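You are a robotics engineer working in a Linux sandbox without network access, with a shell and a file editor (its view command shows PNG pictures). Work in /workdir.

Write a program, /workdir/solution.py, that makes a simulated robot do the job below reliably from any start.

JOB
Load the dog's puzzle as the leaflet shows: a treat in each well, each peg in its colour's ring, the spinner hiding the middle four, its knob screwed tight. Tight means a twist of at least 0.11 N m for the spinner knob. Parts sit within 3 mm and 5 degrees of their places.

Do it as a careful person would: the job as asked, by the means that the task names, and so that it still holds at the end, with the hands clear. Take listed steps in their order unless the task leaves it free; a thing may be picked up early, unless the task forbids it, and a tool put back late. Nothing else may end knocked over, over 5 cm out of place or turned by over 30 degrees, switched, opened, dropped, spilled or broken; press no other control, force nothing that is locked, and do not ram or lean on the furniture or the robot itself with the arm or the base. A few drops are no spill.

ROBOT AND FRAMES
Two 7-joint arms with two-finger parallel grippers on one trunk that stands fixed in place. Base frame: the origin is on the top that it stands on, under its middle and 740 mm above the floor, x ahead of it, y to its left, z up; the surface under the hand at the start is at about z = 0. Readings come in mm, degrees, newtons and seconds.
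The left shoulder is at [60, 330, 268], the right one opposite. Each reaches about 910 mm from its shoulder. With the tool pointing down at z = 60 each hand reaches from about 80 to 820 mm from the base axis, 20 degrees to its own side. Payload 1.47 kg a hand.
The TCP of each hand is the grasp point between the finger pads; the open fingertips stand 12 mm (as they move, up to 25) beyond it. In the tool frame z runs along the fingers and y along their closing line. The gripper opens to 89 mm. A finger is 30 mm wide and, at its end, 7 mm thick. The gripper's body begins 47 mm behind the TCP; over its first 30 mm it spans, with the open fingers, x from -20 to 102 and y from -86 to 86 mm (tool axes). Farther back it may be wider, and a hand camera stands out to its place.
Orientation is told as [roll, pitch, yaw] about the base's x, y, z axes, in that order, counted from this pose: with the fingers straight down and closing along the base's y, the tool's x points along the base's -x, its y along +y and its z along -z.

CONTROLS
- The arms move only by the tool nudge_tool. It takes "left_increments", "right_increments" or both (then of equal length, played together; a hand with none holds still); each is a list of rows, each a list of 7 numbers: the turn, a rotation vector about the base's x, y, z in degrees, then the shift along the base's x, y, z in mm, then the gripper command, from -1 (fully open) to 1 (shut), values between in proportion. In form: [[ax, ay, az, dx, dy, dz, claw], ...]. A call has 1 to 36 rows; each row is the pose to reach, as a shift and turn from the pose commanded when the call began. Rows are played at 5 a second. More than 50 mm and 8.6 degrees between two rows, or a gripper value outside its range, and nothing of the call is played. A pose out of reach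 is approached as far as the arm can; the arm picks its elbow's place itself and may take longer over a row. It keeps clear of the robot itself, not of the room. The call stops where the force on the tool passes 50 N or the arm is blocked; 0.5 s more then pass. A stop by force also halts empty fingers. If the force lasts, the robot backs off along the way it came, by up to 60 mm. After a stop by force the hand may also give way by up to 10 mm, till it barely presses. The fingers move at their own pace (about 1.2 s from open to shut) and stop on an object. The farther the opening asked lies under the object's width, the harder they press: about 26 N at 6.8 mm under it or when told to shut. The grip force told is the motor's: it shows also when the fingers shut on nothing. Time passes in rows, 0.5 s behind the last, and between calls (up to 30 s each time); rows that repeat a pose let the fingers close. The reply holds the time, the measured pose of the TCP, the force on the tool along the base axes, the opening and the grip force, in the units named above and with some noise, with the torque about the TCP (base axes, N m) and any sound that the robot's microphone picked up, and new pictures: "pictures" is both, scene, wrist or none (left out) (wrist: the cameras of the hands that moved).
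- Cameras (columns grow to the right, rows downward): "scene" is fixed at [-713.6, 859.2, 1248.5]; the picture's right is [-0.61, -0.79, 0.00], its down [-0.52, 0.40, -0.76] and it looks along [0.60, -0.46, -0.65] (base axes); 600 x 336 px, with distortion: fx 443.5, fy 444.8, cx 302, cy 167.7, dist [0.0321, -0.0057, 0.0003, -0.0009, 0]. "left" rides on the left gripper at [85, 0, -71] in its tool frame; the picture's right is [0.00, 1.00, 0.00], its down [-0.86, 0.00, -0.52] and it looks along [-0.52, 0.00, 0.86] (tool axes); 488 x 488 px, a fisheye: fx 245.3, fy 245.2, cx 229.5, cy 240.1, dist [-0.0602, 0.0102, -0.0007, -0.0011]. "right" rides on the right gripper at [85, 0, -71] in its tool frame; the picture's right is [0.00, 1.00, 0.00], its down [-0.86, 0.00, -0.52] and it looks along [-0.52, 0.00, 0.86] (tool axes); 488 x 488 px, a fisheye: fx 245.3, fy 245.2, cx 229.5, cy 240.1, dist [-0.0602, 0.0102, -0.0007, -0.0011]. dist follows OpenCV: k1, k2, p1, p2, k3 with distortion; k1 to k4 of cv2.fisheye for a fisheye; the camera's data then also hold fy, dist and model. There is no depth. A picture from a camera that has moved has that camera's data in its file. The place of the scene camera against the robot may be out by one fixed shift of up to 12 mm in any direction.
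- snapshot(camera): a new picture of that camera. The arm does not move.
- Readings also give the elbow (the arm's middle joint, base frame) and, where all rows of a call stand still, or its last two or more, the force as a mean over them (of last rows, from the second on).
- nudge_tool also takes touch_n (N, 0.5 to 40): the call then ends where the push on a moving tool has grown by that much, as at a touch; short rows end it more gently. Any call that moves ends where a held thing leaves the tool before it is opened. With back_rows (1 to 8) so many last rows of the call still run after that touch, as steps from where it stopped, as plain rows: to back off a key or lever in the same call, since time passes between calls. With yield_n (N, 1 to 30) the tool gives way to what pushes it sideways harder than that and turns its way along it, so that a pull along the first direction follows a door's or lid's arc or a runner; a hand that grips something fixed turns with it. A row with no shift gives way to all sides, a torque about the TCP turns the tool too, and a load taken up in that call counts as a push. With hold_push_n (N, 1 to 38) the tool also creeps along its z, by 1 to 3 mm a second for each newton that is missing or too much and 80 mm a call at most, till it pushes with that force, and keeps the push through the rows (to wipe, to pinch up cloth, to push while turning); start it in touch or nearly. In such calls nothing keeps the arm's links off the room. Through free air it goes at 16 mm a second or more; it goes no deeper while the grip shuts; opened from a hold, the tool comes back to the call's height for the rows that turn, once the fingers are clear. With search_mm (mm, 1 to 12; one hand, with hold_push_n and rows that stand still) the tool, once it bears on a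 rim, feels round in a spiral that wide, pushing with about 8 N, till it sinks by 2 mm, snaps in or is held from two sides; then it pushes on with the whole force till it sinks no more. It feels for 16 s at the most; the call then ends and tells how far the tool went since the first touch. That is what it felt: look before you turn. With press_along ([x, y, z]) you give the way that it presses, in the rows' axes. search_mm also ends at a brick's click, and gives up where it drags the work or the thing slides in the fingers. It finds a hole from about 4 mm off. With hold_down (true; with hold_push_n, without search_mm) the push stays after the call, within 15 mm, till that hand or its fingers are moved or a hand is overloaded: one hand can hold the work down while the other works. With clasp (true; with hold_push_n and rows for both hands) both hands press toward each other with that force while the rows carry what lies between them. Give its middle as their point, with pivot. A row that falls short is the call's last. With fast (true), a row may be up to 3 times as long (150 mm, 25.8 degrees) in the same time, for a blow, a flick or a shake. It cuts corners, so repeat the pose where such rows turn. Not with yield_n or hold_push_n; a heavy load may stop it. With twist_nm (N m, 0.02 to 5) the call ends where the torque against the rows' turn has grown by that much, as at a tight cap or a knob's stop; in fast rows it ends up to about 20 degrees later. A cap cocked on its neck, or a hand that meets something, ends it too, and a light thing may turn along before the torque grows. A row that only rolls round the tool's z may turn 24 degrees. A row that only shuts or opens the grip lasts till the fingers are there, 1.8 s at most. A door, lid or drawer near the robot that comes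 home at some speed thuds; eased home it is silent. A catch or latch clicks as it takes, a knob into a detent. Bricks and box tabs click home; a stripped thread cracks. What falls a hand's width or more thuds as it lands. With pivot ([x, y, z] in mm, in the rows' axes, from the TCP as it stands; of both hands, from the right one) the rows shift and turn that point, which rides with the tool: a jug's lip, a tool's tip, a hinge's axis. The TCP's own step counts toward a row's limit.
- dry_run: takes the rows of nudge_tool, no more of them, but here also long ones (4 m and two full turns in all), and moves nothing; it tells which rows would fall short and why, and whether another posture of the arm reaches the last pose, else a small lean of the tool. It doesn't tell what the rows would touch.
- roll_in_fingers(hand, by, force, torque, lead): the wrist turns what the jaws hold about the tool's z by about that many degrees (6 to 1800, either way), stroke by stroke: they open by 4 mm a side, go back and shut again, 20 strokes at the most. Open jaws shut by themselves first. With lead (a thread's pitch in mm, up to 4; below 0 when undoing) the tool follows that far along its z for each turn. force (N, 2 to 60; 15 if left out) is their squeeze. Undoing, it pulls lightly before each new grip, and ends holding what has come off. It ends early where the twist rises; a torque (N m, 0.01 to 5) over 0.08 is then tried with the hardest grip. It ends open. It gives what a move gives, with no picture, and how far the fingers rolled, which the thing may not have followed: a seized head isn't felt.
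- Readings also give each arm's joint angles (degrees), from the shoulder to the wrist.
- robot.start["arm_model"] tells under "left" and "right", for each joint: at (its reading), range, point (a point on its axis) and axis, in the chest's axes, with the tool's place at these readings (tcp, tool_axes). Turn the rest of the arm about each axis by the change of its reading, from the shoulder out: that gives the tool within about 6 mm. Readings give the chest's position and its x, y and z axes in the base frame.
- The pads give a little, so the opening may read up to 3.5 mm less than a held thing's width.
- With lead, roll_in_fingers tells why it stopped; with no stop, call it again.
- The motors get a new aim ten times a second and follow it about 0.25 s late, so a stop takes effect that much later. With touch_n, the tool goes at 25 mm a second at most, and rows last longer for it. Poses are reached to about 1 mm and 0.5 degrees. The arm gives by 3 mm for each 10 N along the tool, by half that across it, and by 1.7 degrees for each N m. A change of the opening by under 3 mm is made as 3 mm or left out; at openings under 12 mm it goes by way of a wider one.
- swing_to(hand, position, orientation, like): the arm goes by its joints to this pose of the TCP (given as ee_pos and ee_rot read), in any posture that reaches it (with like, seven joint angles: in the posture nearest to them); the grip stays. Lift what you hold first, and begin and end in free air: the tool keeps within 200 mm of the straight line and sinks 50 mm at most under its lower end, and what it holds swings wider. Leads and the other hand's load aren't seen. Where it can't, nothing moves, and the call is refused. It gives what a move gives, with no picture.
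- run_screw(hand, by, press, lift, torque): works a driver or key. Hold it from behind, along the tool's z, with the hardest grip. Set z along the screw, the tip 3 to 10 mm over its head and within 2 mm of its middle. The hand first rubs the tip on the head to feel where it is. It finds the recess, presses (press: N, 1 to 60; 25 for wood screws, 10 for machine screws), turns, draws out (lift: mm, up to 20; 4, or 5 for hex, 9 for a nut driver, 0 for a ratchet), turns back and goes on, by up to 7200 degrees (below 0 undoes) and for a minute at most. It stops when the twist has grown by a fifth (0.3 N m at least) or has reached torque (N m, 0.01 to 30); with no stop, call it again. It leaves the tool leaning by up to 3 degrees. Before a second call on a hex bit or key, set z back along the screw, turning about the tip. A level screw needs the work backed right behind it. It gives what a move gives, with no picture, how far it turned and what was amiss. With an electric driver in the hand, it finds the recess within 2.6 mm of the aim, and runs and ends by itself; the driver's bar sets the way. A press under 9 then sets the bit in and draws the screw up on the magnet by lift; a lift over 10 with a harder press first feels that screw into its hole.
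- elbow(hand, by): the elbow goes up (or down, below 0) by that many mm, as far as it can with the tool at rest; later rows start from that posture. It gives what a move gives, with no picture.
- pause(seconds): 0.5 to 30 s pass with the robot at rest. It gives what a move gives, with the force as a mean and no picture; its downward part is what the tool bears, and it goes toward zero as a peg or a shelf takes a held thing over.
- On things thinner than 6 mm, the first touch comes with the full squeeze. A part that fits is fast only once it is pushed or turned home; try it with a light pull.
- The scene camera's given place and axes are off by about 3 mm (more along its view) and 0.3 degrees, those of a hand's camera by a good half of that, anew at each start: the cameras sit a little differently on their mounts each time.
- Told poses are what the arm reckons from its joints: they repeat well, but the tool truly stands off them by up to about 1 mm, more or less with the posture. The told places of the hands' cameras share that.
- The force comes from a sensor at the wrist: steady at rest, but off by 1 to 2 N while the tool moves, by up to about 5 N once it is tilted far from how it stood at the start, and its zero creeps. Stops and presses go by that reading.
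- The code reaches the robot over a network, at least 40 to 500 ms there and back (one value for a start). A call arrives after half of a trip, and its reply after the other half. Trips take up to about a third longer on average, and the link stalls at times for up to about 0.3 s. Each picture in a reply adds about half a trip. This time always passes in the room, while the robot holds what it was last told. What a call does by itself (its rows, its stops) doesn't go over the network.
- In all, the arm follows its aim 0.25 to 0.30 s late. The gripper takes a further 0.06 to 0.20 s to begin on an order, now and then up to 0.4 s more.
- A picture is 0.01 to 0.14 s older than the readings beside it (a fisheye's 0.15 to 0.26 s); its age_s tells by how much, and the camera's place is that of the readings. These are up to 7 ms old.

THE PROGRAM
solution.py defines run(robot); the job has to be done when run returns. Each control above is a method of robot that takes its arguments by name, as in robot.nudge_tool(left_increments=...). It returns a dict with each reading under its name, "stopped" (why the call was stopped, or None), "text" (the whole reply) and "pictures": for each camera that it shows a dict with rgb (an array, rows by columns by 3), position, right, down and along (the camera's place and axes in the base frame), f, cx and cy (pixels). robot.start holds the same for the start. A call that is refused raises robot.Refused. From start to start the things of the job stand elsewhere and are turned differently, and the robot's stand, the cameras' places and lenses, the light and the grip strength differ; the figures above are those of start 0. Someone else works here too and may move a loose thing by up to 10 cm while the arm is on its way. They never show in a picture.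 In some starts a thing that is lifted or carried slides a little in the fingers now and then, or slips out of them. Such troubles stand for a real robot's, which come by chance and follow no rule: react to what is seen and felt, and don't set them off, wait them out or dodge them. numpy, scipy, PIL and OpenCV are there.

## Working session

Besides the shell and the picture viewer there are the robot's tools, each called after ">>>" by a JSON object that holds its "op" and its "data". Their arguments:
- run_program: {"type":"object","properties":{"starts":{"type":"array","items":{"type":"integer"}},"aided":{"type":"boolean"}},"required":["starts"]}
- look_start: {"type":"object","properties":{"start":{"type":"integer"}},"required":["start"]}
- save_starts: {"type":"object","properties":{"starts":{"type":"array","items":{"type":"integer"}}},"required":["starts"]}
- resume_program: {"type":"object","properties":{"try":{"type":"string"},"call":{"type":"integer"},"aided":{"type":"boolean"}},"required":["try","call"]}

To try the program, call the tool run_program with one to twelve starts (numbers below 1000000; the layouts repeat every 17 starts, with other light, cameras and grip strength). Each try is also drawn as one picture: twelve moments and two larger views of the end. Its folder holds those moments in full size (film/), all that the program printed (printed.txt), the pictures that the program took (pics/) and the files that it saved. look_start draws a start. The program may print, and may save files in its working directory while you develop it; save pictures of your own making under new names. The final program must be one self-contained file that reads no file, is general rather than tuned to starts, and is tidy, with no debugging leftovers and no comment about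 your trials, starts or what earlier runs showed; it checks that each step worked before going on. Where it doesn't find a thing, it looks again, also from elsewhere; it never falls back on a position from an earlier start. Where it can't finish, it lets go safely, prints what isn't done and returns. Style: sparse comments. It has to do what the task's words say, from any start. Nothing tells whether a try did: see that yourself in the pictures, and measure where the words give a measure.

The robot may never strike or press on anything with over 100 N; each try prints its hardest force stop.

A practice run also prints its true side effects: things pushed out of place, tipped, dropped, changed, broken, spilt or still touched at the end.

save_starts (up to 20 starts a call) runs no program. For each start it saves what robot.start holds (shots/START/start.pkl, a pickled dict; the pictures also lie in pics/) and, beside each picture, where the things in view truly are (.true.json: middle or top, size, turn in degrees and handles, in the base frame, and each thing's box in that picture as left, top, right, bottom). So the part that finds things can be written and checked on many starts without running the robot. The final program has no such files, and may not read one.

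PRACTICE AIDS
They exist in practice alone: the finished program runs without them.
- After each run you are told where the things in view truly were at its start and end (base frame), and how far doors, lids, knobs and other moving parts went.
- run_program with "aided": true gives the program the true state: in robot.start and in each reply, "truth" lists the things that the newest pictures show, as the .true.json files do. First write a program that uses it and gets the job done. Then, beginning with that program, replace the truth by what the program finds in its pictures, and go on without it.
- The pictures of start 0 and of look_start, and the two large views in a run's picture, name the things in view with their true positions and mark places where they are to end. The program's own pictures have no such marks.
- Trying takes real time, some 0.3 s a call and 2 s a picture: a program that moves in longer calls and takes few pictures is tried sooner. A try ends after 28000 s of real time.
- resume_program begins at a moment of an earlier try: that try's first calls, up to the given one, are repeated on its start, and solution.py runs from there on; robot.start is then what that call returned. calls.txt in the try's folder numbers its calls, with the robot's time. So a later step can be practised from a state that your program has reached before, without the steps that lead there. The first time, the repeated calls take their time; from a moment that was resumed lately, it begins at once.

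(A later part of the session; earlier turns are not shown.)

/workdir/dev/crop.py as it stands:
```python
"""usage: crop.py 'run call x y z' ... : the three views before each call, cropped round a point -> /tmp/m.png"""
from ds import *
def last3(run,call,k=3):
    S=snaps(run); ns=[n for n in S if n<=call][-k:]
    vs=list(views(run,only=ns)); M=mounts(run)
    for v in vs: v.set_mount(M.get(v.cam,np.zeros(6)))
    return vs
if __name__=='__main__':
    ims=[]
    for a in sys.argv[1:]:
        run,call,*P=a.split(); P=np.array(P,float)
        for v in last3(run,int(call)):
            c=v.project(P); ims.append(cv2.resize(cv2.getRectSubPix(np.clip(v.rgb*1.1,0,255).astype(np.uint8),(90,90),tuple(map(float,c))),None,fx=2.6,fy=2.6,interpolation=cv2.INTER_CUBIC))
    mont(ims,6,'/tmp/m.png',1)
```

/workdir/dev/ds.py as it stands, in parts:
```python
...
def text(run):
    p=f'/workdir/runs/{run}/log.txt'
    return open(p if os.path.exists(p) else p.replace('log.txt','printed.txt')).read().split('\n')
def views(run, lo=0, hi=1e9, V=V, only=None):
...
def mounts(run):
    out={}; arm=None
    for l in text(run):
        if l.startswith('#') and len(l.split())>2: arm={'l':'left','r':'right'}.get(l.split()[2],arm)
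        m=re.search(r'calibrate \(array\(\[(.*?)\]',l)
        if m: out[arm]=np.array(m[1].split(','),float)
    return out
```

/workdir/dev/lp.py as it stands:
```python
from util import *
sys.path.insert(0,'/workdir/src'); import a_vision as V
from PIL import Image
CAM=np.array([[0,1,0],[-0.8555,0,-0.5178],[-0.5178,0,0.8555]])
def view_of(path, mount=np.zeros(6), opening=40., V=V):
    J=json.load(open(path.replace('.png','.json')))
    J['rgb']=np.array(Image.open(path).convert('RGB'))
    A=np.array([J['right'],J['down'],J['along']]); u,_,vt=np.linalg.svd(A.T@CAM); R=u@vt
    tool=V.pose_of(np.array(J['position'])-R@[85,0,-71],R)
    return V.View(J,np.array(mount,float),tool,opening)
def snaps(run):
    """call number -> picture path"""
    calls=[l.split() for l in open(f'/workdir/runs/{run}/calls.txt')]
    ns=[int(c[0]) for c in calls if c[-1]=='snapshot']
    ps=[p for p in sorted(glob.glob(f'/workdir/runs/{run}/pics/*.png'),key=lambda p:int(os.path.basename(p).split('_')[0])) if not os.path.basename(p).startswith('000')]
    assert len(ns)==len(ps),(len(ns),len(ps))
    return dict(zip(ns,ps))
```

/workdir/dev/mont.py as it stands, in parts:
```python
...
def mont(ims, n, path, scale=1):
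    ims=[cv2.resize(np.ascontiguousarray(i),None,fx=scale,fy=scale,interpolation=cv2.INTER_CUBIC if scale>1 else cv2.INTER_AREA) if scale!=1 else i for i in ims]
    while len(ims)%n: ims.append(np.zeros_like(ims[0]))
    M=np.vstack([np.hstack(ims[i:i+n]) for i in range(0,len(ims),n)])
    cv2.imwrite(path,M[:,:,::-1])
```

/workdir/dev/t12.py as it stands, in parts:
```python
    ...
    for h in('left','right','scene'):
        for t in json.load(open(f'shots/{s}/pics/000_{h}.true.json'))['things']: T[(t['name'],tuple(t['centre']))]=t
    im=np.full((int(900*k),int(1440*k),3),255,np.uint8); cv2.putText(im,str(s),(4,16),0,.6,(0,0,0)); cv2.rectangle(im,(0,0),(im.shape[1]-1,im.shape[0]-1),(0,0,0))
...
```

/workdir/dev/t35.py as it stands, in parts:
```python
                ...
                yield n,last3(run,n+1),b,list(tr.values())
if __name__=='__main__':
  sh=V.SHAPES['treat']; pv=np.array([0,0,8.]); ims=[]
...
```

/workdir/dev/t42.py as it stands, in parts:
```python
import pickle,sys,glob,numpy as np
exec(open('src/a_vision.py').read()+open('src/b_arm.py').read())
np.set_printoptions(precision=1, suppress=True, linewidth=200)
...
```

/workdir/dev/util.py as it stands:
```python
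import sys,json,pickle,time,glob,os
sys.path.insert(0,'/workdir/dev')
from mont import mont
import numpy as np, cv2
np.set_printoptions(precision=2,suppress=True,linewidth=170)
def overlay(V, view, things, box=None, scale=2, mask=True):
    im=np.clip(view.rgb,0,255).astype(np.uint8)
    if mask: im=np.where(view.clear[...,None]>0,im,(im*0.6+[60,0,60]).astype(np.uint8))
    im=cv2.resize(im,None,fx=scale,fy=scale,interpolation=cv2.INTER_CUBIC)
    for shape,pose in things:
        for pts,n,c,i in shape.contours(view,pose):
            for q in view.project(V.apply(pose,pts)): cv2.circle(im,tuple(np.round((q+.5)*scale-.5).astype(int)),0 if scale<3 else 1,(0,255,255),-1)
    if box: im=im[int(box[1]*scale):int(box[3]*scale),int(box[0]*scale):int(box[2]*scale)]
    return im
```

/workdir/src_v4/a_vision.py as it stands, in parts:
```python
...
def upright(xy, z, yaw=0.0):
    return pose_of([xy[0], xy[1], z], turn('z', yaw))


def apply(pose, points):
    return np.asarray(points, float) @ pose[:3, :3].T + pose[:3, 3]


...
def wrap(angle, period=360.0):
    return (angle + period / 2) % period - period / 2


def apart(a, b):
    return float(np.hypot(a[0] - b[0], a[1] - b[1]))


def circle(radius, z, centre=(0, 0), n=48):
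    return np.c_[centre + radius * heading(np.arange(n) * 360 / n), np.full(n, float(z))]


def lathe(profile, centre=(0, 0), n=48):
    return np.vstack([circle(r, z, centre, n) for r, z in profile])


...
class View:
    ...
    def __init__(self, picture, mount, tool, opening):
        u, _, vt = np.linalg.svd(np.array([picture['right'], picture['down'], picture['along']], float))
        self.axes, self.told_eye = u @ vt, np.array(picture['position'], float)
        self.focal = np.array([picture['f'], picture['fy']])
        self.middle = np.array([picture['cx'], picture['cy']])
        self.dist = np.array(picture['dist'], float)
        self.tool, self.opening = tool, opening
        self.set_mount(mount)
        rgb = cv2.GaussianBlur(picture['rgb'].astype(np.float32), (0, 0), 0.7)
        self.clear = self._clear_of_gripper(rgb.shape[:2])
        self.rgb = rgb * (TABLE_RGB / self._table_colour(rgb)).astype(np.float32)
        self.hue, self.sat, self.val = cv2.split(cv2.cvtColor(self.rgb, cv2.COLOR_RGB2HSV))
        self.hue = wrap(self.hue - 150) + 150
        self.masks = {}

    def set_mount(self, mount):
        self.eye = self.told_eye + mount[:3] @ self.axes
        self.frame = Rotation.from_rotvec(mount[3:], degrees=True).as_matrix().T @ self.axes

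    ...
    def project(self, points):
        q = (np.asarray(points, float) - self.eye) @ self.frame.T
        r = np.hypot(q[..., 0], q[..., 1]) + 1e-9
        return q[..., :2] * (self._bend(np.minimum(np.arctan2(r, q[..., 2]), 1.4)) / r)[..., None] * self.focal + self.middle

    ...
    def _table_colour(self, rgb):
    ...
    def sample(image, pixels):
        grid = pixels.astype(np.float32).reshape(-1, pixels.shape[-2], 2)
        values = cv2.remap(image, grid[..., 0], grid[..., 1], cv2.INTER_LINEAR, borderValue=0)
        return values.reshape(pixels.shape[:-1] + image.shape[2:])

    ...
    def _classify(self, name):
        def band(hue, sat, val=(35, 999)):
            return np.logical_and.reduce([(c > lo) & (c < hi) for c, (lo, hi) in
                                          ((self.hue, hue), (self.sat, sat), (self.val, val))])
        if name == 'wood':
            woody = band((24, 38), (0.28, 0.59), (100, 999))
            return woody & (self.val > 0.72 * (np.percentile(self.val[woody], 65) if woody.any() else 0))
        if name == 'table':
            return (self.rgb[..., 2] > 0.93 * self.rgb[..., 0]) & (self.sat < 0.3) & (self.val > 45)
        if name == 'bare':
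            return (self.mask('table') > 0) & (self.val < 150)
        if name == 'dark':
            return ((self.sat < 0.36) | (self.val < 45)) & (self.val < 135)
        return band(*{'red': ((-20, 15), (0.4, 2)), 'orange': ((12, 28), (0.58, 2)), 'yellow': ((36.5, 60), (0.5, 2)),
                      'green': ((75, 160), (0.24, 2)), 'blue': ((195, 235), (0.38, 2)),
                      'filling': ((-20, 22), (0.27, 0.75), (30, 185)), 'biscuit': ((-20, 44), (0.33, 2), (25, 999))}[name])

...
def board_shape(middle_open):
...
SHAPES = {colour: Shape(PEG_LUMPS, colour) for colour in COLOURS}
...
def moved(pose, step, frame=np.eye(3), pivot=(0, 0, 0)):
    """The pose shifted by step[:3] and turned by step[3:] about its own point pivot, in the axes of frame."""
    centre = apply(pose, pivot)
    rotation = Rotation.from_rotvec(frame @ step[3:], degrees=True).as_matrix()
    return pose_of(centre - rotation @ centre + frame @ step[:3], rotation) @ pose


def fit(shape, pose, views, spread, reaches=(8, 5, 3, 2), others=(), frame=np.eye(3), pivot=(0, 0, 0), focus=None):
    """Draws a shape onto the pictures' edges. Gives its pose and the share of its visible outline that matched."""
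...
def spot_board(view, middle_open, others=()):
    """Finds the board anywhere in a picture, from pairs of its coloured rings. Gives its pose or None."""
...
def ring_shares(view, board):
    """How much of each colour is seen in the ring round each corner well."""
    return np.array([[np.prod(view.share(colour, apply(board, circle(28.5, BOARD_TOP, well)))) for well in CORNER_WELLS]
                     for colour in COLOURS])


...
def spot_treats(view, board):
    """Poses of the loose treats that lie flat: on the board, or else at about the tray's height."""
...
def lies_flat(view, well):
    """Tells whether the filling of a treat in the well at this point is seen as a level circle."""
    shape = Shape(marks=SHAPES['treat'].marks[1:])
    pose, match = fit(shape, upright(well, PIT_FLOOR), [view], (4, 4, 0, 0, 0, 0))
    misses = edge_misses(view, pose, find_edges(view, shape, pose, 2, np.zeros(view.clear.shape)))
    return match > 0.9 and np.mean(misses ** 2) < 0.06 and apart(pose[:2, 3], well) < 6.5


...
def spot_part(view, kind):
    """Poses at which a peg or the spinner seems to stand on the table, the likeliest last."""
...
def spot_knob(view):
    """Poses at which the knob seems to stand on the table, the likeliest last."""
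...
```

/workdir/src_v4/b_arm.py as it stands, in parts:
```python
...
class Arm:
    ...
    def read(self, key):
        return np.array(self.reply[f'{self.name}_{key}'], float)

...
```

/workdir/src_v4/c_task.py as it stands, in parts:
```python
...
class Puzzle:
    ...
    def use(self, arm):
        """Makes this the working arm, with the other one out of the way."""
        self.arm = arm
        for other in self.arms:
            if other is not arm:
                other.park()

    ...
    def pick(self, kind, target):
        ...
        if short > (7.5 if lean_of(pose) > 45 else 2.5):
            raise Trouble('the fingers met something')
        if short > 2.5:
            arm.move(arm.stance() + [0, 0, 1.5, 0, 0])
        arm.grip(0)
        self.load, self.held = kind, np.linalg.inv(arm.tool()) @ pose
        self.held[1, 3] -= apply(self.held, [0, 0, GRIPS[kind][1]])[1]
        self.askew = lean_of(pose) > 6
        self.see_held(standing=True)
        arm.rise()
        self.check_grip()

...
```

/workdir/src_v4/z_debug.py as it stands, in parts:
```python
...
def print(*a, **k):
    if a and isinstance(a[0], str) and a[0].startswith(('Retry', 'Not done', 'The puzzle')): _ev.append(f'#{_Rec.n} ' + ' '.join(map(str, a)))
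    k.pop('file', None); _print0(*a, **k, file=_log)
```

View /tmp/m.png

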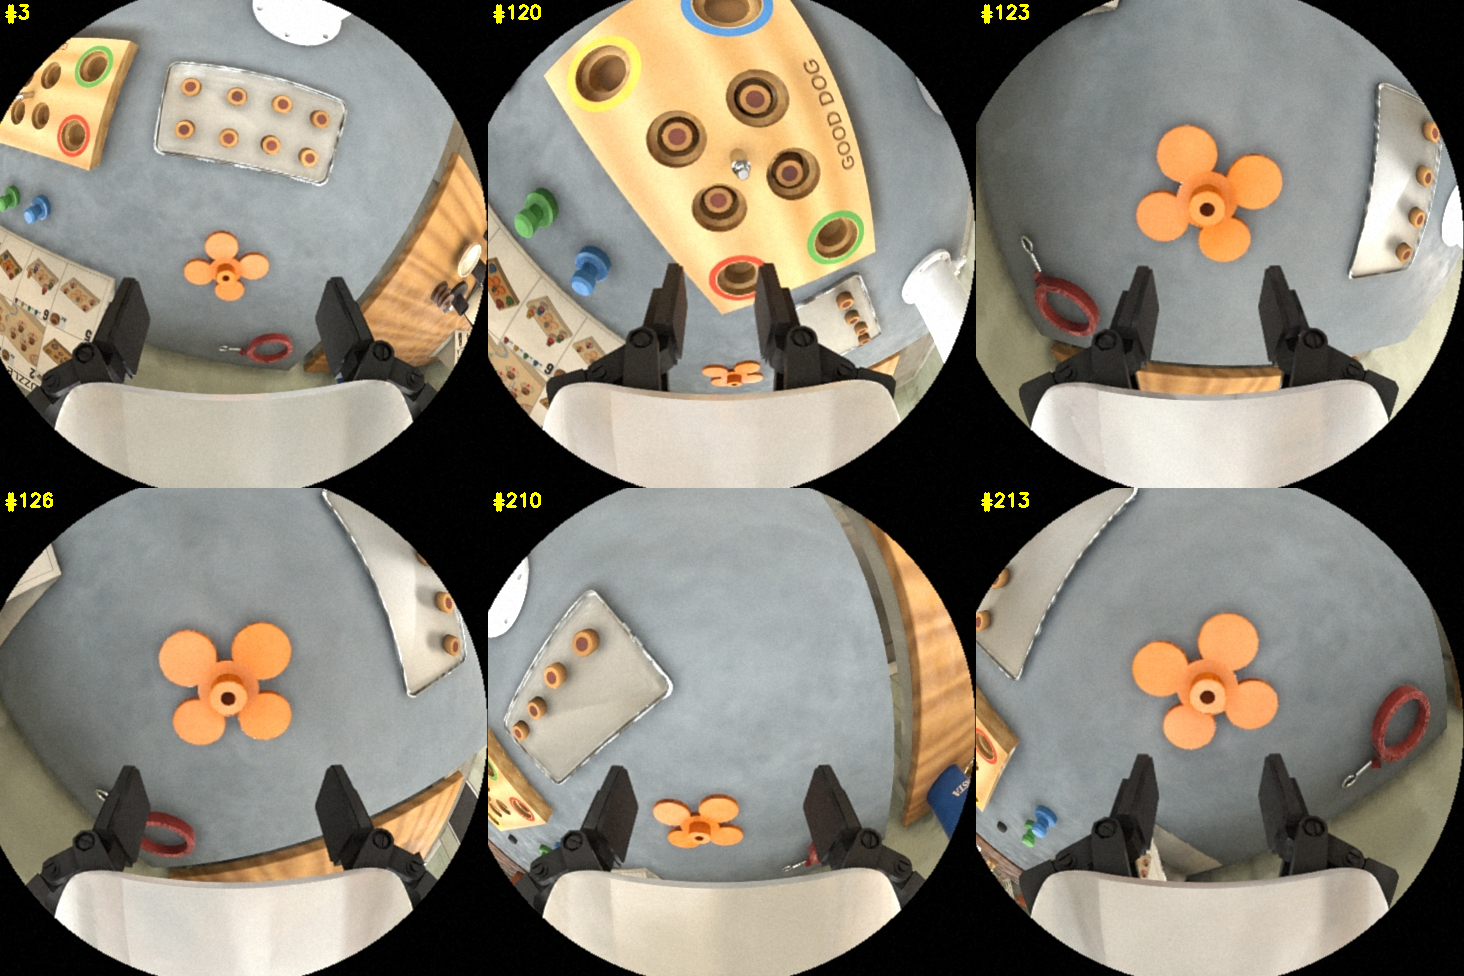

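```bash
cd /workdir/dev; cat > t43.py <<'E'
from lp import *
import pickle,re
np.set_printoptions(precision=2,suppress=True,linewidth=200)
# spinner and wood colours in the close views of the runs
for d in sorted(glob.glob('/workdir/runs/021_*')+glob.glob('/workdir/runs/010_*')+glob.glob('/workdir/runs/009_*')):
    run=os.path.basename(d); txt=open(d+'/log.txt' if os.path.exists(d+'/log.txt') else d+'/printed.txt').read().split('\n')
    S=snaps(run); n=0; out=[]
    for l in txt:
        m=re.match(r'#(\d+) ',l)
        if m: n=int(m.group(1))
        m=re.match(r'   fit (pick|measure) spinner \[(.*?)\] yaw (\S+) .* m(\S+)',l)
        if m and float(m.group(4))>.45 and m.group(1) not in [o[0] for o in out] and n+1 in S:
            p=V.upright(np.array(m.group(2).split(),float),float(m.group(2).split()[2]),float(m.group(3)))
            v=view_of(S[n+1]); raw=np.array(Image.open(S[n+1]).convert('RGB')).astype(np.float32)
            px=v.project(V.apply(p,V.lathe([(r,7.4) for r in (5,12,18)],(0,0))[None]+np.c_[V.MIDDLE_WELLS,np.zeros(4)][:,None]).reshape(-1,3))
            ok=v.sample(v.clear,px)>.99
            s=f"{m.group(1)[0]} raw{np.median(v.sample(raw,px)[ok],0).astype(int)} h{np.percentile(v.sample(v.hue,px)[ok],[5,95]).round()} s{np.percentile(v.sample(v.sat,px)[ok],[5,95])} m{m.group(4)}"
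            if m.group(1)=='measure':
                px=v.project(V.apply(V.upright(p[:2,3],0,float(m.group(3))),V.lathe([(r,36) for r in (78,82,86)])))
                ok=v.sample(v.clear,px)>.99
                s+=f" W raw{np.median(v.sample(raw,px)[ok],0).astype(int)} h{np.percentile(v.sample(v.hue,px)[ok],[10,90]).round()} s{np.percentile(v.sample(v.sat,px)[ok],[10,90])}"
            out.append((m.group(1),s))
    print(run[9:],*[o[1] for o in out])
E
python3 t43.py
```

```text
10 p raw[199 114  61] h[20. 24.] s[0.62 0.76] m0.86 m raw[221 128  56] h[24. 26.] s[0.72 0.77] m0.84 W raw[186 145  95] h[30. 33.] s[0.44 0.52]
11 p raw[157  84  40] h[22. 25.] s[0.61 0.76] m0.90 m raw[200 108  43] h[24. 26.] s[0.68 0.76] m0.89 W raw[169 124  74] h[31. 33.] s[0.43 0.5 ]
12 p raw[205 108  51] h[22. 25.] s[0.65 0.77] m0.86 m raw[239 131  69] h[21. 25.] s[0.6  0.73] m0.81 W raw[205 151  97] h[30. 33.] s[0.42 0.51]
13 p raw[212 122  58] h[23. 25.] s[0.64 0.75] m0.90 m raw[250 153  80] h[22. 26.] s[0.56 0.73] m0.74 W raw[212 169 115] h[30. 32.] s[0.41 0.51]
15 p raw[191 108  48] h[23. 25.] s[0.69 0.78] m0.92 m raw[221 128  59] h[23. 25.] s[0.65 0.76] m0.86 W raw[192 154 104] h[30. 32.] s[0.41 0.51]
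2 p raw[172  91  45] h[21. 25.] s[0.6  0.77] m0.81 m raw[188 101  49] h[22. 25.] s[0.61 0.79] m0.78 W raw[158 114  71] h[30. 32.] s[0.41 0.51]
3 p raw[232 133  64] h[23. 25.] s[0.64 0.74] m0.88 m raw[245 144  64] h[26. 27.] s[0.68 0.76] m0.89 W raw[214 164 107] h[30. 33.] s[0.43 0.51]
4 p raw[204 115  60] h[22. 25.] s[0.63 0.75] m0.83 m raw[236 142  69] h[22. 26.] s[0.57 0.75] m0.73 W raw[208 161 110] h[30. 32.] s[0.39 0.49]
5 p raw[164  99  51] h[21. 24.] s[0.63 0.75] m0.77 m raw[179 111  58] h[23. 25.] s[0.67 0.77] m0.78 W raw[150 125  87] h[30. 32.] s[0.44 0.5 ]
6 p raw[189 102  53] h[23. 25.] s[0.6  0.75] m0.89 m raw[217 123  62] h[22. 26.] s[0.62 0.73] m0.86 W raw[190 141  91] h[30. 33.] s[0.42 0.5 ]
7 p raw[189  95  32] h[24. 25.] s[0.75 0.81] m0.86 m raw[233 125  62] h[22. 25.] s[0.62 0.78] m0.93 W raw[195 143  91] h[30. 33.] s[0.41 0.5 ]
8 p raw[165  93  48] h[21. 24.] s[0.58 0.74] m0.87 m raw[178 103  51] h[22. 25.] s[0.64 0.77] m0.92 W raw[149 116  74] h[30. 33.] s[0.43 0.49]
16 p raw[230 126  63] h[23. 26.] s[0.6  0.76] m0.90
17 p raw[224 114  39] h[22. 26.] s[0.6 0.8] m0.92
18 p raw[193 110  59] h[20. 24.] s[0.56 0.74] m0.78
19 p raw[209 107  42] h[23. 25.] s[0.68 0.78] m0.91
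20 p raw[171  93  42] h[22. 25.] s[0.67 0.76] m0.93
21 p raw[210 115  54] h[21. 24.] s[0.57 0.74] m0.89
22 p raw[188 103  43] h[22. 25.] s[0.68 0.79] m0.92
23 p raw[219 120  63] h[22. 25.] s[0.56 0.75] m0.83
24 p raw[183 104  51] h[22. 24.] s[0.57 0.73] m0.87
25 p raw[192 109  53] h[23. 25.] s[0.59 0.76] m0.94
26 p raw[179  91  39] h[22. 25.] s[0.68 0.77] m0.91
27 p raw[208 113  56] h[21. 24.] s[0.55 0.73] m0.91
11 p raw[168  89  40] h[22. 25.] s[0.62 0.76] m0.94 m raw[209 113  48] h[24. 26.] s[0.66 0.79] m0.91 W raw[176 131  79] h[30. 33.] s[0.43 0.5 ]
16 p raw[240 132  67] h[22. 27.] s[0.62 0.76] m0.88 m raw[254 159  82] h[24. 30.] s[0.59 0.74] m0.79 W raw[241 182 121] h[30. 34.] s[0.4 0.5]
17 p raw[218 111  38] h[22. 26.] s[0.61 0.8 ] m0.92 m raw[245 136  68] h[22. 25.] s[0.59 0.77] m0.85 W raw[206 151  93] h[30. 32.] s[0.42 0.51]
19 p raw[217 111  44] h[22. 25.] s[0.68 0.78] m0.89 m raw[226 121  56] h[22. 25.] s[0.66 0.75] m0.87 W raw[194 143  88] h[30. 33.] s[0.42 0.5 ]
28 p raw[184 109  63] h[21. 24.] s[0.6  0.74] m0.88 m raw[217 127  68] h[23. 24.] s[0.64 0.75] m0.84 W raw[184 148 100] h[30. 32.] s[0.42 0.49]
29 p raw[203 114  54] h[22. 24.] s[0.6  0.75] m0.89 m raw[203 118  62] h[22. 24.] s[0.62 0.76] m0.88 W raw[169 134  87] h[29. 33.] s[0.42 0.5 ]
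30 p raw[254 166  90] h[24. 30.] s[0.53 0.72] m0.68 m raw[237 131  49] h[24. 27.] s[0.75 0.8 ] m0.92 W raw[202 155  95] h[31. 33.] s[0.46 0.53]
31 p raw[190 103  50] h[21. 25.] s[0.63 0.78] m0.91 m raw[207 116  53] h[21. 25.] s[0.62 0.77] m0.85 W raw[170 128  81] h[30. 33.] s[0.43 0.51]
```

```bash
cd /workdir/dev; ls ../shots | wc -l; ls ../shots | sort -n | tr '\n' ' ' | cut -c1-400; cat > t44.py <<'E'
from lp import *
np.set_printoptions(precision=0,suppress=True,linewidth=200)
r=[]
for p in glob.glob('/workdir/shots/*/pics/000_left.png')+glob.glob('/workdir/shots/*/pics/000_right.png'):
    v=view_of(p,opening=88.8); raw=cv2.GaussianBlur(np.array(Image.open(p).convert('RGB')).astype(np.float32),(0,0),.7)
    r.append((*v._table_colour(raw),p[15:]))
r.sort(key=lambda x:x[0]); print(len(r)); print(np.percentile([x[0] for x in r],[0,5,25,50,75,95,100])); print([(int(x[0]),x[3].replace('/pics/000','')[:-4]) for x in r[-8:]])
for run in ('021_start30','021_start16','021_start11'):
    o=[]
    for n,p in snaps(run).items():
        if len(o)>60: break
        v=view_of(p); raw=np.array(Image.open(p).convert('RGB')).astype(np.float32); o.append((p[-9]=='_',v._table_colour(raw)[0]))
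    o=np.array(o); print(run,[np.percentile(o[o[:,0]==k,1],[0,50,100]) for k in (0,1) if (o[:,0]==k).any()])
E
python3 t44.py
```

```text
17
0 1 2 3 4 5 6 7 8 9 10 11 12 13 14 15 16 
34
[ 85.  93. 102. 108. 118. 131. 156.]
[(119, '14_left'), (121, '16_left'), (123, '13_left'), (123, '3_left'), (125, '1_left'), (128, '14_right'), (136, '0_left'), (155, '0_right')]
021_start30 [array([105., 140., 161.]), array([106., 149., 177.])]
021_start16 [array([ 95.,  98., 108.]), array([109., 130., 150.])]
021_start11 [array([ 85.,  95., 110.]), array([122., 125., 128.])]
```

>>> {"op": "save_starts", "data": {"starts": [100,101,102,103,104,105,106,107,108,109,110,111,112,113,114,115,116,117,118,119]}}

```text
shots/100: start.pkl, pics/000_scene.true.json, pics/000_right.true.json, pics/000_left.true.json
shots/101: start.pkl, pics/000_scene.true.json, pics/000_right.true.json, pics/000_left.true.json
shots/102: start.pkl, pics/000_scene.true.json, pics/000_right.true.json, pics/000_left.true.json
shots/103: start.pkl, pics/000_scene.true.json, pics/000_right.true.json, pics/000_left.true.json
shots/104: start.pkl, pics/000_scene.true.json, pics/000_right.true.json, pics/000_left.true.json
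shots/105: start.pkl, pics/000_scene.true.json, pics/000_right.true.json, pics/000_left.true.json
shots/106: start.pkl, pics/000_scene.true.json, pics/000_right.true.json, pics/000_left.true.json
shots/107: start.pkl, pics/000_scene.true.json, pics/000_right.true.json, pics/000_left.true.json
shots/108: start.pkl, pics/000_scene.true.json, pics/000_right.true.json, pics/000_left.true.json
shots/109: start.pkl, pics/000_scene.true.json, pics/000_right.true.json, pics/000_left.true.json
shots/110: start.pkl, pics/000_scene.true.json, pics/000_right.true.json, pics/000_left.true.json
shots/111: start.pkl, pics/000_scene.true.json, pics/000_right.true.json, pics/000_left.true.json
shots/112: start.pkl, pics/000_scene.true.json, pics/000_right.true.json, pics/000_left.true.json
shots/113: start.pkl, pics/000_scene.true.json, pics/000_right.true.json, pics/000_left.true.json
shots/114: start.pkl, pics/000_scene.true.json, pics/000_right.true.json, pics/000_left.true.json
shots/115: start.pkl, pics/000_scene.true.json, pics/000_right.true.json, pics/000_left.true.json
shots/116: start.pkl, pics/000_scene.true.json, pics/000_right.true.json, pics/000_left.true.json
shots/117: start.pkl, pics/000_scene.true.json, pics/000_right.true.json, pics/000_left.true.json
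shots/118: start.pkl, pics/000_scene.true.json, pics/000_right.true.json, pics/000_left.true.json
shots/119: start.pkl, pics/000_scene.true.json, pics/000_right.true.json, pics/000_left.true.json
```

>>> {"op": "save_starts", "data": {"starts": [120,121,122,123,124,125,126,127,128,129,130,131,132,133,134,135,136,137,138,139]}}

```text
shots/120: start.pkl, pics/000_scene.true.json, pics/000_right.true.json, pics/000_left.true.json
shots/121: start.pkl, pics/000_scene.true.json, pics/000_right.true.json, pics/000_left.true.json
shots/122: start.pkl, pics/000_scene.true.json, pics/000_right.true.json, pics/000_left.true.json
shots/123: start.pkl, pics/000_scene.true.json, pics/000_right.true.json, pics/000_left.true.json
shots/124: start.pkl, pics/000_scene.true.json, pics/000_right.true.json, pics/000_left.true.json
shots/125: start.pkl, pics/000_scene.true.json, pics/000_right.true.json, pics/000_left.true.json
shots/126: start.pkl, pics/000_scene.true.json, pics/000_right.true.json, pics/000_left.true.json
shots/127: start.pkl, pics/000_scene.true.json, pics/000_right.true.json, pics/000_left.true.json
shots/128: start.pkl, pics/000_scene.true.json, pics/000_right.true.json, pics/000_left.true.json
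shots/129: start.pkl, pics/000_scene.true.json, pics/000_right.true.json, pics/000_left.true.json
shots/130: start.pkl, pics/000_scene.true.json, pics/000_right.true.json, pics/000_left.true.json
shots/131: start.pkl, pics/000_scene.true.json, pics/000_right.true.json, pics/000_left.true.json
shots/132: start.pkl, pics/000_scene.true.json, pics/000_right.true.json, pics/000_left.true.json
shots/133: start.pkl, pics/000_scene.true.json, pics/000_right.true.json, pics/000_left.true.json
shots/134: start.pkl, pics/000_scene.true.json, pics/000_right.true.json, pics/000_left.true.json
shots/135: start.pkl, pics/000_scene.true.json, pics/000_right.true.json, pics/000_left.true.json
shots/136: start.pkl, pics/000_scene.true.json, pics/000_right.true.json, pics/000_left.true.json
shots/137: start.pkl, pics/000_scene.true.json, pics/000_right.true.json, pics/000_left.true.json
shots/138: start.pkl, pics/000_scene.true.json, pics/000_right.true.json, pics/000_left.true.json
shots/139: start.pkl, pics/000_scene.true.json, pics/000_right.true.json, pics/000_left.true.json
```

>>> {"op": "save_starts", "data": {"starts": [140,141,142,143,144,145,146,147,148,149,150,151,152,153,154,155,156,157,158,159]}}

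```text
shots/140: start.pkl, pics/000_scene.true.json, pics/000_right.true.json, pics/000_left.true.json
shots/141: start.pkl, pics/000_scene.true.json, pics/000_right.true.json, pics/000_left.true.json
shots/142: start.pkl, pics/000_scene.true.json, pics/000_right.true.json, pics/000_left.true.json
shots/143: start.pkl, pics/000_scene.true.json, pics/000_right.true.json, pics/000_left.true.json
shots/144: start.pkl, pics/000_scene.true.json, pics/000_right.true.json, pics/000_left.true.json
shots/145: start.pkl, pics/000_scene.true.json, pics/000_right.true.json, pics/000_left.true.json
shots/146: start.pkl, pics/000_scene.true.json, pics/000_right.true.json, pics/000_left.true.json
shots/147: start.pkl, pics/000_scene.true.json, pics/000_right.true.json, pics/000_left.true.json
shots/148: start.pkl, pics/000_scene.true.json, pics/000_right.true.json, pics/000_left.true.json
shots/149: start.pkl, pics/000_scene.true.json, pics/000_right.true.json, pics/000_left.true.json
shots/150: start.pkl, pics/000_scene.true.json, pics/000_right.true.json, pics/000_left.true.json
shots/151: start.pkl, pics/000_scene.true.json, pics/000_right.true.json, pics/000_left.true.json
shots/152: start.pkl, pics/000_scene.true.json, pics/000_right.true.json, pics/000_left.true.json
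shots/153: start.pkl, pics/000_scene.true.json, pics/000_right.true.json, pics/000_left.true.json
shots/154: start.pkl, pics/000_scene.true.json, pics/000_right.true.json, pics/000_left.true.json
shots/155: start.pkl, pics/000_scene.true.json, pics/000_right.true.json, pics/000_left.true.json
shots/156: start.pkl, pics/000_scene.true.json, pics/000_right.true.json, pics/000_left.true.json
shots/157: start.pkl, pics/000_scene.true.json, pics/000_right.true.json, pics/000_left.true.json
shots/158: start.pkl, pics/000_scene.true.json, pics/000_right.true.json, pics/000_left.true.json
shots/159: start.pkl, pics/000_scene.true.json, pics/000_right.true.json, pics/000_left.true.json
```

```bash
cd /workdir/dev; sed -i '/^for run in/,$d' t44.py; cat >> t44.py <<'E'
print('dark',[(int(x[0]),x[3].replace('/pics/000','')[:-4]) for x in r[:6]])
rb=sorted(r,key=lambda x:x[0]/x[2]); print([(round(x[0]/x[2],2),x[3][:4]) for x in rb[:3]+rb[-3:]])
ims=[]
for x in r[-6:]+r[:2]:
    im=np.array(Image.open('/workdir/shots/'+x[3]).convert('RGB')); cv2.putText(im,x[3][:4]+x[3][-9:-4],(4,18),0,.6,(255,255,0),2); ims.append(im)
mont(ims,4,'/tmp/m.png',0.8)
E
python3 t44.py
```

```text
154
[ 78.  89. 101. 108. 119. 136. 156.]
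[(136, '150_left'), (138, '101_left'), (138, '102_right'), (141, '121_right'), (143, '101_right'), (147, '107_left'), (154, '107_right'), (155, '0_right')]
dark [(77, '146_right'), (79, '138_left'), (81, '118_left'), (83, '103_right'), (85, '5_left'), (85, '152_left')]
[(np.float32(0.8), '16/p'), (np.float32(0.81), '5/pi'), (np.float32(0.84), '101/'), (np.float32(1.12), '123/'), (np.float32(1.13), '134/'), (np.float32(1.15), '126/')]
```

View /tmp/m.png

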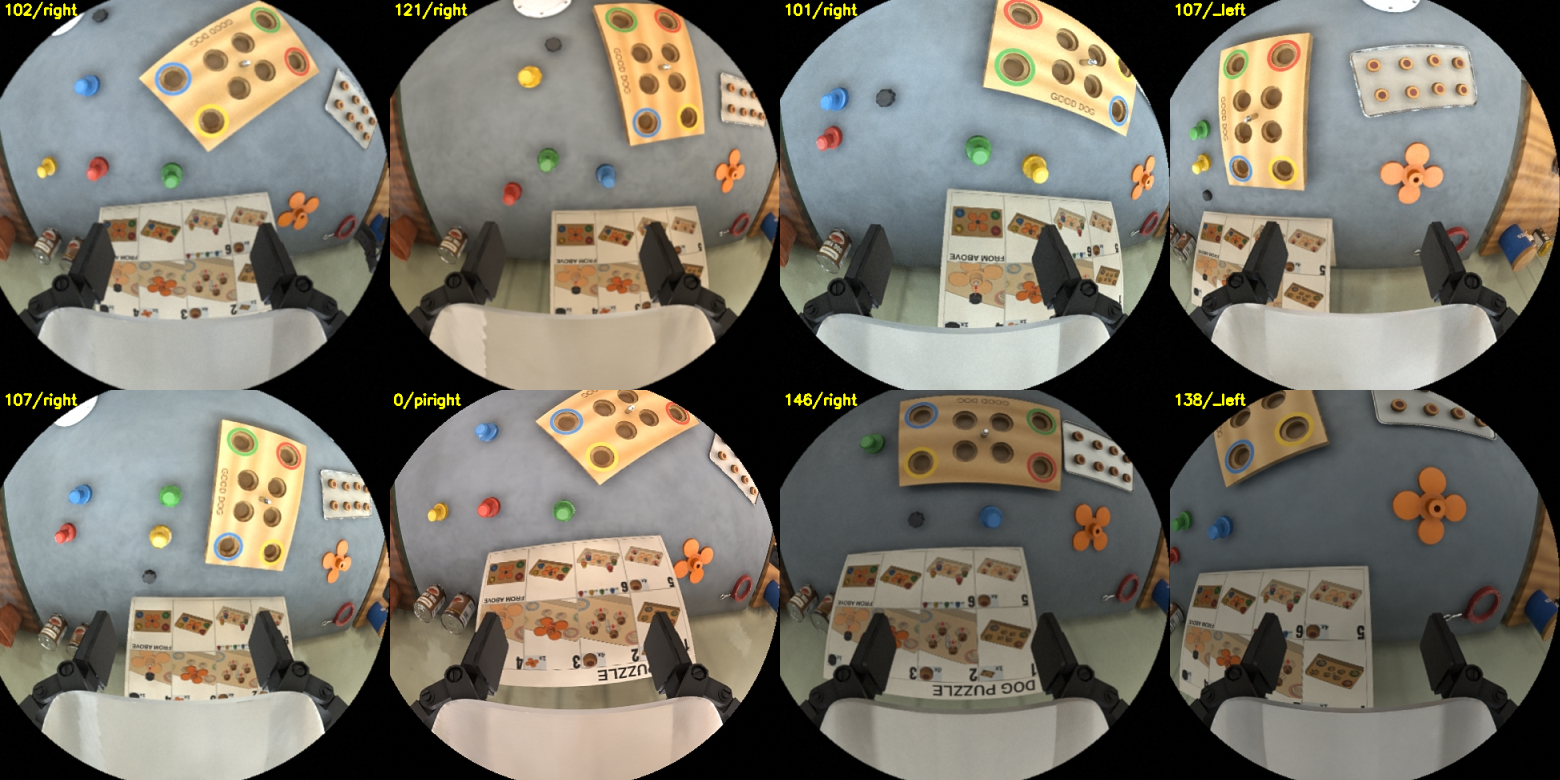

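```bash
cd /workdir/dev; cat t23.py; cat ds.py | head -40; cat t38.py
```

```text
from ds import *
import time
kind=sys.argv[1]; step=int(sys.argv[2]) if len(sys.argv)>2 else 1
EX={('010_start17','knob'):(np.array([113,-229,0.]),200),('010_start19','knob'):(np.array([199,-305,0.]),160)}
miss=[];fp=[];tot=hit=0;nv=0;T=0
def crop(v,P,t):
    x,y=np.clip(v.project(P[None]+[0,0,10])[0].astype(int),45,443)
    im=cv2.resize(v.raw[y-45:y+45,x-45:x+45],None,fx=1.4,fy=1.4); cv2.putText(im,t,(2,11),0,.36,(255,255,0),1); return im
for run in allruns()[::step]:
    fpk=EX.get((run,kind)) or first_pick(run,kind)
    if fpk is None: continue
    P,n=fpk; eyes=[]
    for v in views(run,0,n-1):
        if any(np.linalg.norm(v.eye-e)<45 for e in eyes) or v.force>5: continue
        eyes.append(v.eye); nv+=1
        t=time.time(); f=V.spot_knob(v) if kind=="knob" else V.spot_part(v,kind); T+=time.time()-t
        c=v.cover([(V.SHAPES[kind],V.upright(P,0))])
        vis=c.sum()>50 and (c*v.clear).sum()>.97*c.sum() and V.apart(v.eye,P)<1.5*v.eye[2]
        ok=any(V.apart(p[:2,3],P)<14 for p in f)
        tag=f'{run[9:]}#{v.n} {np.linalg.norm(v.eye-P):.0f}'
        if vis: tot+=1; hit+=ok
        if vis and not ok: miss.append(crop(v,P,tag))
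        fp+=[crop(v,p[:3,3],tag) for p in f if V.apart(p[:2,3],P)>=14]
print(kind,'views',nv,'hit',hit,'/',tot,'fp',len(fp),'ms',1000*T/nv)
z=np.zeros((126,126,3),np.uint8)
mont(miss[:48]+[z]*(-len(miss[:48])%12+12)+fp[:24],12,'/tmp/m.png',1)
"""Views from run logs."""
from lp import *
import pickle,re
def text(run):
    p=f'/workdir/runs/{run}/log.txt'
    return open(p if os.path.exists(p) else p.replace('log.txt','printed.txt')).read().split('\n')
def views(run, lo=0, hi=1e9, V=V, only=None):
    log=pickle.load(open(f'/workdir/runs/{run}/log.pkl','rb')); S=snaps(run)
    for n,p in S.items():
        if not lo<=n<=hi or only and n not in only: continue
        R=log[n][2]; cam=log[n][1]['camera']; J=dict(R['pictures'][cam]); J['rgb']=np.array(Image.open(p).convert('RGB'))
        R=next(e[2] for e in log[n::-1] if isinstance(e[2],dict) and cam+'_ee_pos' in e[2])
        tool=V.pose_of(np.array(R[cam+'_ee_pos']),V.turn('xyz',R[cam+'_ee_rot'])@V.TOOL_DOWN)
        v=V.View(J,np.zeros(6),tool,float(R[cam+'_opening'])); v.raw=J['rgb']; v.n=n; v.cam=cam; v.force=R[cam+'_gripper_force']
        yield v
def first_pick(run,kind):
    n=0; moved=False
    for l in text(run):
        if l.startswith('#'): n=int(l.split()[0][1:])
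        m=re.search(r'fit pick '+kind+r' \[(.*?)\].* m(\S+)',l)
        if m:
            return (np.array(m[1].split(),float),n+1) if float(m[2])>.45 else None
def allruns(): return sorted(os.path.basename(r) for r in glob.glob('/workdir/runs/0*') if int(os.path.basename(r)[:3])>=8 and os.path.exists(r+'/log.pkl'))
def mounts(run):
    out={}; arm=None
    for l in text(run):
        if l.startswith('#') and len(l.split())>2: arm={'l':'left','r':'right'}.get(l.split()[2],arm)
        m=re.search(r'calibrate \(array\(\[(.*?)\]',l)
        if m: out[arm]=np.array(m[1].split(','),float)
    return out
from crop import *
ok=tot=0
for run in allruns():
    if int(run[:3])>10: continue
    ns=[int(l.split()[0][1:])+1 for l in text(run) if 'rise<let_go<put_treat' in l]; M=mounts(run)
    for v in views(run,only=ns):
        v.set_mount(M.get(v.cam,np.zeros(6))); b=V.spot_board(v,True)
        if b is None: b=V.spot_board(v,False)
        if b is None: continue
        w=min(V.apply(b,np.c_[V.WELLS,np.zeros(8)]),key=lambda w:V.apart(w,v.tool[:2,3]))
        r=V.lies_flat(v,w); ok+=r; tot+=1
        if not r: print(run,v.n,end='; ')
print(ok,tot)
```

```bash
cd /workdir/dev; cat > t45.py <<'E'
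"""perception under other exposures: t45.py level [level...]"""
from ds import *
import collections
View0=V.View
LEVEL=[0]
class View(View0):
    def __init__(s,J,m,t,o):
        if LEVEL[0]:
            View0.__init__(s,J,m,t,o); raw=J['rgb'].astype(np.float32)
            g=LEVEL[0]/s._table_colour(raw)[0]
            if g>1 or LEVEL[0]<100: J=dict(J,rgb=np.clip(raw*g,0,255).round().astype(np.uint8))
        View0.__init__(s,J,m,t,o)
V.View=View
RUNS=sorted(os.path.basename(r) for r in glob.glob('/workdir/runs/021*'))
def entries(run):
    n=0; E=collections.defaultdict(list); S=sorted(snaps(run)); last=''
    for l in text(run):
        if l.startswith('#'): n=int(l.split()[0][1:]); last=l
        m=re.match(r'   fit (\S+) (\S+) \[(.*?)\] yaw (\S+) lean (\S+) .* m(\S+)',l)
        if m and n+1 in S: E[n+1].append((m[1],m[2],V.upright(np.array(m[3].split(),float),float(m[3].split()[2]),float(m[4])),float(m[6]),last))
    return E
if __name__=='__main__':
  for lv in sys.argv[1:]:
    LEVEL[0]=int(lv); C=collections.defaultdict(list); bad=[]
    for run in RUNS:
        E=entries(run); M=mounts(run); S=sorted(snaps(run)); todo=collections.defaultdict(list); spun=False; k=0
        for n,es in E.items():
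            best={}
            for e in es:
                if e[3]>best.get(e[:2],(0,0,0,.55))[3]: best[e[:2]]=e
            for (who,name),e in best.items():
                if who=='pick': todo[n].append(('near',name,e[2])); todo[S[S.index(n)-1]].append(('far',name,e[2]))
                elif who=='lies_flat': todo[n].append(('flat',name,e[2]))
                elif who=='measure': todo[n].append(('measure',name,e[2])); spun|=name=='spinner'
                elif who=='see_held' and 'align' in e[4]: todo[n].append(('held',name,e[2]))
                elif who=='refine' and e[3]>.9 and 'align' not in e[4] and (k:=k+1)%5==0: todo[n].append(('board',not spun,e[2]))
        for v in views(run,only=set(todo)):
            v.set_mount(M.get(v.cam,np.zeros(6)))
            for what,name,P in todo[v.n]:
                key='peg' if name in V.COLOURS else name
                if what=='far':
                    f=V.spot_treats(v,None) if name=='treat' else V.spot_knob(v) if name=='knob' else V.spot_part(v,name)
                    r=any(V.apart(p[:2,3],P[:2,3])<8 for p in f)
                elif what=='flat': key=''; r=V.lies_flat(v,P[:3,3])
                elif what=='board':
                    key=''; b=V.spot_board(v,name); C['spot board'].append(b is not None and V.apart(b[:2,3],P[:2,3])<6)
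                    p,r=V.fit(V.board_shape(name),V.moved(P,np.array([2,-2,0,0,0,.5])),[v],(8,8,.5,.1,.1,4)); r=r*(V.apart(p[:2,3],P[:2,3])<3)
                    sh=V.ring_shares(v,P); C['ring margin'].append(np.min(sh.max(1)-np.sort(sh,1)[:,-2]))
                else:
                    p,r=V.fit(V.SHAPES[name],V.moved(P,np.array([1,-1,0,0,0,0])),[v],(4,4,0,0,0,5*(name in V.SYMMETRY))); r=r*(V.apart(p[:2,3],P[:2,3])<2)
                C[f'{what} {key}'].append(r)
                if r<.3 and what!='measure': bad.append(f'{run[9:]}#{v.n}{what[0]}{str(key)[:2]}')
    print('level',lv,'; '.join(f'{k} {np.mean(x):.2f}/{np.percentile(np.array(x,float),10):.2f}' for k,x in sorted(C.items()))); print('   ',len(bad),*bad[:14])
E
(python3 t45.py 0 70 > /tmp/a.txt & python3 t45.py 155 185 > /tmp/b.txt; wait); cat /tmp/a.txt /tmp/b.txt
```

```text
level 0 board  0.94/0.87; far knob 1.00/1.00; far peg 0.97/1.00; far spinner 0.80/0.00; far treat 1.00/1.00; flat  0.92/1.00; held knob 0.75/0.58; held peg 0.77/0.60; held spinner 0.90/0.86; held treat 0.81/0.75; measure knob 0.81/0.74; measure peg 0.58/0.55; measure spinner 0.85/0.77; near knob 0.87/0.85; near peg 0.92/0.90; near spinner 0.88/0.86; near treat 0.98/0.94; ring margin 0.26/0.00; spot board 0.94/1.00
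    9 16#309fpe 16#312npe 17#55f 17#85f 17#259f 17#278f 29#138fsp 30#553fsp 31#228f
level 70 board  0.94/0.87; far knob 1.00/1.00; far peg 0.97/1.00; far spinner 0.80/0.00; far treat 1.00/1.00; flat  0.91/1.00; held knob 0.75/0.58; held peg 0.77/0.60; held spinner 0.90/0.86; held treat 0.81/0.75; measure knob 0.81/0.75; measure peg 0.60/0.56; measure spinner 0.85/0.78; near knob 0.88/0.85; near peg 0.92/0.89; near spinner 0.88/0.86; near treat 0.98/0.94; ring margin 0.26/0.00; spot board 0.94/1.00
    10 16#309fpe 16#312npe 17#55f 17#85f 17#111f 17#278f 17#306f 29#138fsp 30#553fsp 31#228f
level 155 board  0.75/0.63; far knob 1.00/1.00; far peg 0.97/1.00; far spinner 0.10/0.00; far treat 1.00/1.00; flat  0.92/1.00; held knob 0.76/0.59; held peg 0.76/0.59; held spinner 0.57/0.45; held treat 0.81/0.75; measure knob 0.84/0.76; measure peg 0.57/0.51; measure spinner 0.42/0.31; near knob 0.88/0.85; near peg 0.92/0.90; near spinner 0.77/0.65; near treat 0.98/0.93; ring margin 0.17/0.00; spot board 0.53/0.00
    16 11#105fsp 16#89fsp 16#309fpe 16#312npe 17#55f 17#85f 17#141fsp 17#278f 17#306f 19#108fsp 29#110fsp 29#138fsp 30#553fsp 31#115fsp
level 185 board  0.20/0.00; far knob 1.00/1.00; far peg 0.82/0.00; far spinner 0.00/0.00; far treat 0.62/0.00; flat  0.80/0.00; held knob 0.78/0.68; held peg 0.74/0.57; held spinner 0.31/0.24; held treat 0.80/0.75; measure knob 0.84/0.74; measure peg 0.45/0.00; measure spinner 0.22/0.16; near knob 0.87/0.85; near peg 0.91/0.88; near spinner 0.50/0.35; near treat 0.98/0.94; ring margin 0.04/0.00; spot board 0.00/0.00
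    108 11#17b 11#26ftr 11#105fsp 11#115b 11#117hsp 11#154ftr 11#171b 11#196ftr 11#230b 11#277fpe 16#12ftr 16#22b 16#66b 16#70ftr
```

```bash
cd /workdir/dev; cat > t46.py <<'E'
from t45 import *
import matplotlib; matplotlib.use('Agg'); import matplotlib.pyplot as plt
D=collections.defaultdict(list)
for run in RUNS:
    E=entries(run); M=mounts(run)
    todo={n:[e for e in es if e[0] in('pick','measure','see_held','refine') and e[3]>.75] for n,es in E.items()}
    ns=[n for n in todo if any(e[1] in('spinner','yellow') for e in todo[n])]+[n for n in todo if todo[n]][::6]
    for v in views(run,only=ns):
        v.set_mount(M.get(v.cam,np.zeros(6)))
        for who,name,P,m,_ in todo[v.n]:
            pts={'spinner':np.vstack([V.lathe([(8,7.4),(20,7.4)],c,8) for c in V.MIDDLE_WELLS]+[V.lathe([(22,7.4),(12,27.5)],n=12)]),
                 'yellow':V.lathe([(4,51),(18,18),(22,8)],n=12),'treat':V.circle(10,16,n=8),'red':V.lathe([(4,51),(18,18)],n=8),
                 'board':np.array([(x,y,36.) for x in (-145,-110,110,145) for y in (-4,4)])}.get(name)
            if pts is None or name=='board' and any(e[0]=='see_held' for e in todo[v.n]): continue
            px=v.project(V.apply(P,pts)); ok=(v.sample(v.clear,px)>.99)&(v.sample(v.raw.astype(np.float32),px)[:,0]<248)
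            D[name]+=list(v.sample(v.rgb,px)[ok])
for k,x in D.items():
    x=np.array(x); x=x[x[:,0]>150]; r=x[:,1]/x[:,2]
    print(k,len(x),'R',np.percentile(x[:,0],[5,50,95]).round(),'G',np.percentile(x[:,1],[5,50,95]).round(),'B',np.percentile(x[:,2],[5,50,95]).round(),'G/B',np.percentile(r,[2,10,50,90,98]).round(2))
E
python3 t46.py 2>&1 | tail -8
```

```text
Traceback (most recent call last):
  File "/workdir/dev/t46.py", line 2, in <module>
    import matplotlib; matplotlib.use('Agg'); import matplotlib.pyplot as plt
    ^^^^^^^^^^^^^^^^^
ModuleNotFoundError: No module named 'matplotlib'
```

```bash
cd /workdir/dev; sed -i '/matplotlib/d' t46.py; python3 t46.py 2>&1 | tail -8
```

```text
board 464 R [186. 211. 236.] G [145. 169. 190.] B [ 98. 121. 138.] G/B [1.32 1.37 1.42 1.49 1.53]
treat 26 R [151. 153. 156.] G [107. 112. 117.] B [65. 73. 82.] G/B [1.41 1.43 1.53 1.65 1.66]
spinner 8479 R [165. 221. 258.] G [ 94. 126. 152.] B [38. 64. 92.] G/B [1.32 1.56 1.96 2.47 3.08]
yellow 650 R [153. 175. 202.] G [114. 134. 158.] B [14. 44. 72.] G/B [1.91 2.12 3.17 6.04 9.15]
red 9 R [151. 161. 182.] G [ 48.  72. 104.] B [ 35.  61. 106.] G/B [0.98 0.98 1.17 1.38 1.38]
```

```bash
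cd /workdir; python3 - <<'E'
p='src/a_vision.py'; t=open(p).read()
t=t.replace("""        self.hue = wrap(self.hue - 150) + 150
""","""        self.hue = wrap(self.hue - 150) + 150
        # Where red is overexposed, only the ratio of green to blue tells wood from orange.
        self.burnt = (rgb[..., 0] > 246) * self.rgb[..., 1] / (self.rgb[..., 2] + 1)
""")
t=t.replace("""            woody = band((24, 38), (0.28, 0.59), (100, 999))
""","""            woody = band((24, 38), (0.28, 0.59), (100, 999)) & (self.burnt == 0) | (self.burnt > 1.2) & (self.burnt < 1.56)
""")
t=t.replace("""        if name == 'table':
""","""        if name == 'orange':
            return band((12, 28), (0.58, 2)) | band((14, 25), (0.5, 2), (130, 999)) | (self.burnt > 1.56) & (self.hue < 47)
        if name == 'table':
""")
t=t.replace("""'red': ((-20, 15), (0.4, 2)), 'orange': ((12, 28), (0.58, 2)), 'yellow'""","""'red': ((-20, 15), (0.4, 2)), 'yellow'""")
open(p,'w').write(t)
E
cd dev; (python3 t45.py 0 135 > /tmp/a.txt & python3 t45.py 155 180 > /tmp/b.txt; wait); cat /tmp/a.txt /tmp/b.txt
```

```text
level 0 board  0.95/0.87; far knob 1.00/1.00; far peg 0.97/1.00; far spinner 0.90/0.90; far treat 1.00/1.00; flat  0.92/1.00; held knob 0.75/0.58; held peg 0.77/0.60; held spinner 0.91/0.89; held treat 0.81/0.75; measure knob 0.81/0.74; measure peg 0.58/0.55; measure spinner 0.86/0.78; near knob 0.87/0.85; near peg 0.92/0.90; near spinner 0.89/0.87; near treat 0.98/0.94; ring margin 0.26/0.00; spot board 0.94/1.00
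    8 16#309fpe 16#312npe 17#55f 17#85f 17#259f 17#278f 29#138fsp 31#228f
level 135 board  0.95/0.87; far knob 1.00/1.00; far peg 0.97/1.00; far spinner 0.90/0.90; far treat 1.00/1.00; flat  0.95/1.00; held knob 0.76/0.58; held peg 0.77/0.60; held spinner 0.89/0.86; held treat 0.81/0.75; measure knob 0.82/0.76; measure peg 0.58/0.55; measure spinner 0.84/0.75; near knob 0.87/0.85; near peg 0.92/0.89; near spinner 0.89/0.86; near treat 0.98/0.94; ring margin 0.26/0.00; spot board 0.94/1.00
    6 16#309fpe 16#312npe 17#55f 17#85f 29#138fsp 31#228f
level 155 board  0.94/0.87; far knob 1.00/1.00; far peg 0.97/1.00; far spinner 0.80/0.00; far treat 1.00/1.00; flat  0.92/1.00; held knob 0.76/0.59; held peg 0.76/0.59; held spinner 0.85/0.73; held treat 0.81/0.75; measure knob 0.84/0.76; measure peg 0.57/0.51; measure spinner 0.75/0.65; near knob 0.88/0.85; near peg 0.92/0.90; near spinner 0.88/0.76; near treat 0.98/0.93; ring margin 0.17/0.00; spot board 0.94/1.00
    9 16#309fpe 16#312npe 17#55f 17#85f 17#278f 17#306f 29#138fsp 30#553fsp 31#228f
level 180 board  0.87/0.70; far knob 1.00/1.00; far peg 0.85/0.00; far spinner 0.80/0.00; far treat 0.84/0.00; flat  0.83/0.00; held knob 0.78/0.65; held peg 0.74/0.57; held spinner 0.77/0.62; held treat 0.81/0.75; measure knob 0.84/0.74; measure peg 0.51/0.42; measure spinner 0.66/0.53; near knob 0.88/0.85; near peg 0.92/0.89; near spinner 0.78/0.60; near treat 0.98/0.94; ring margin 0.05/0.00; spot board 0.83/0.00
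    29 11#154ftr 11#196ftr 11#277fpe 16#12ftr 16#309fpe 16#312npe 17#38ftr 17#55f 17#85f 17#240f 17#259f 17#278f 17#306f 17#359fpe
```

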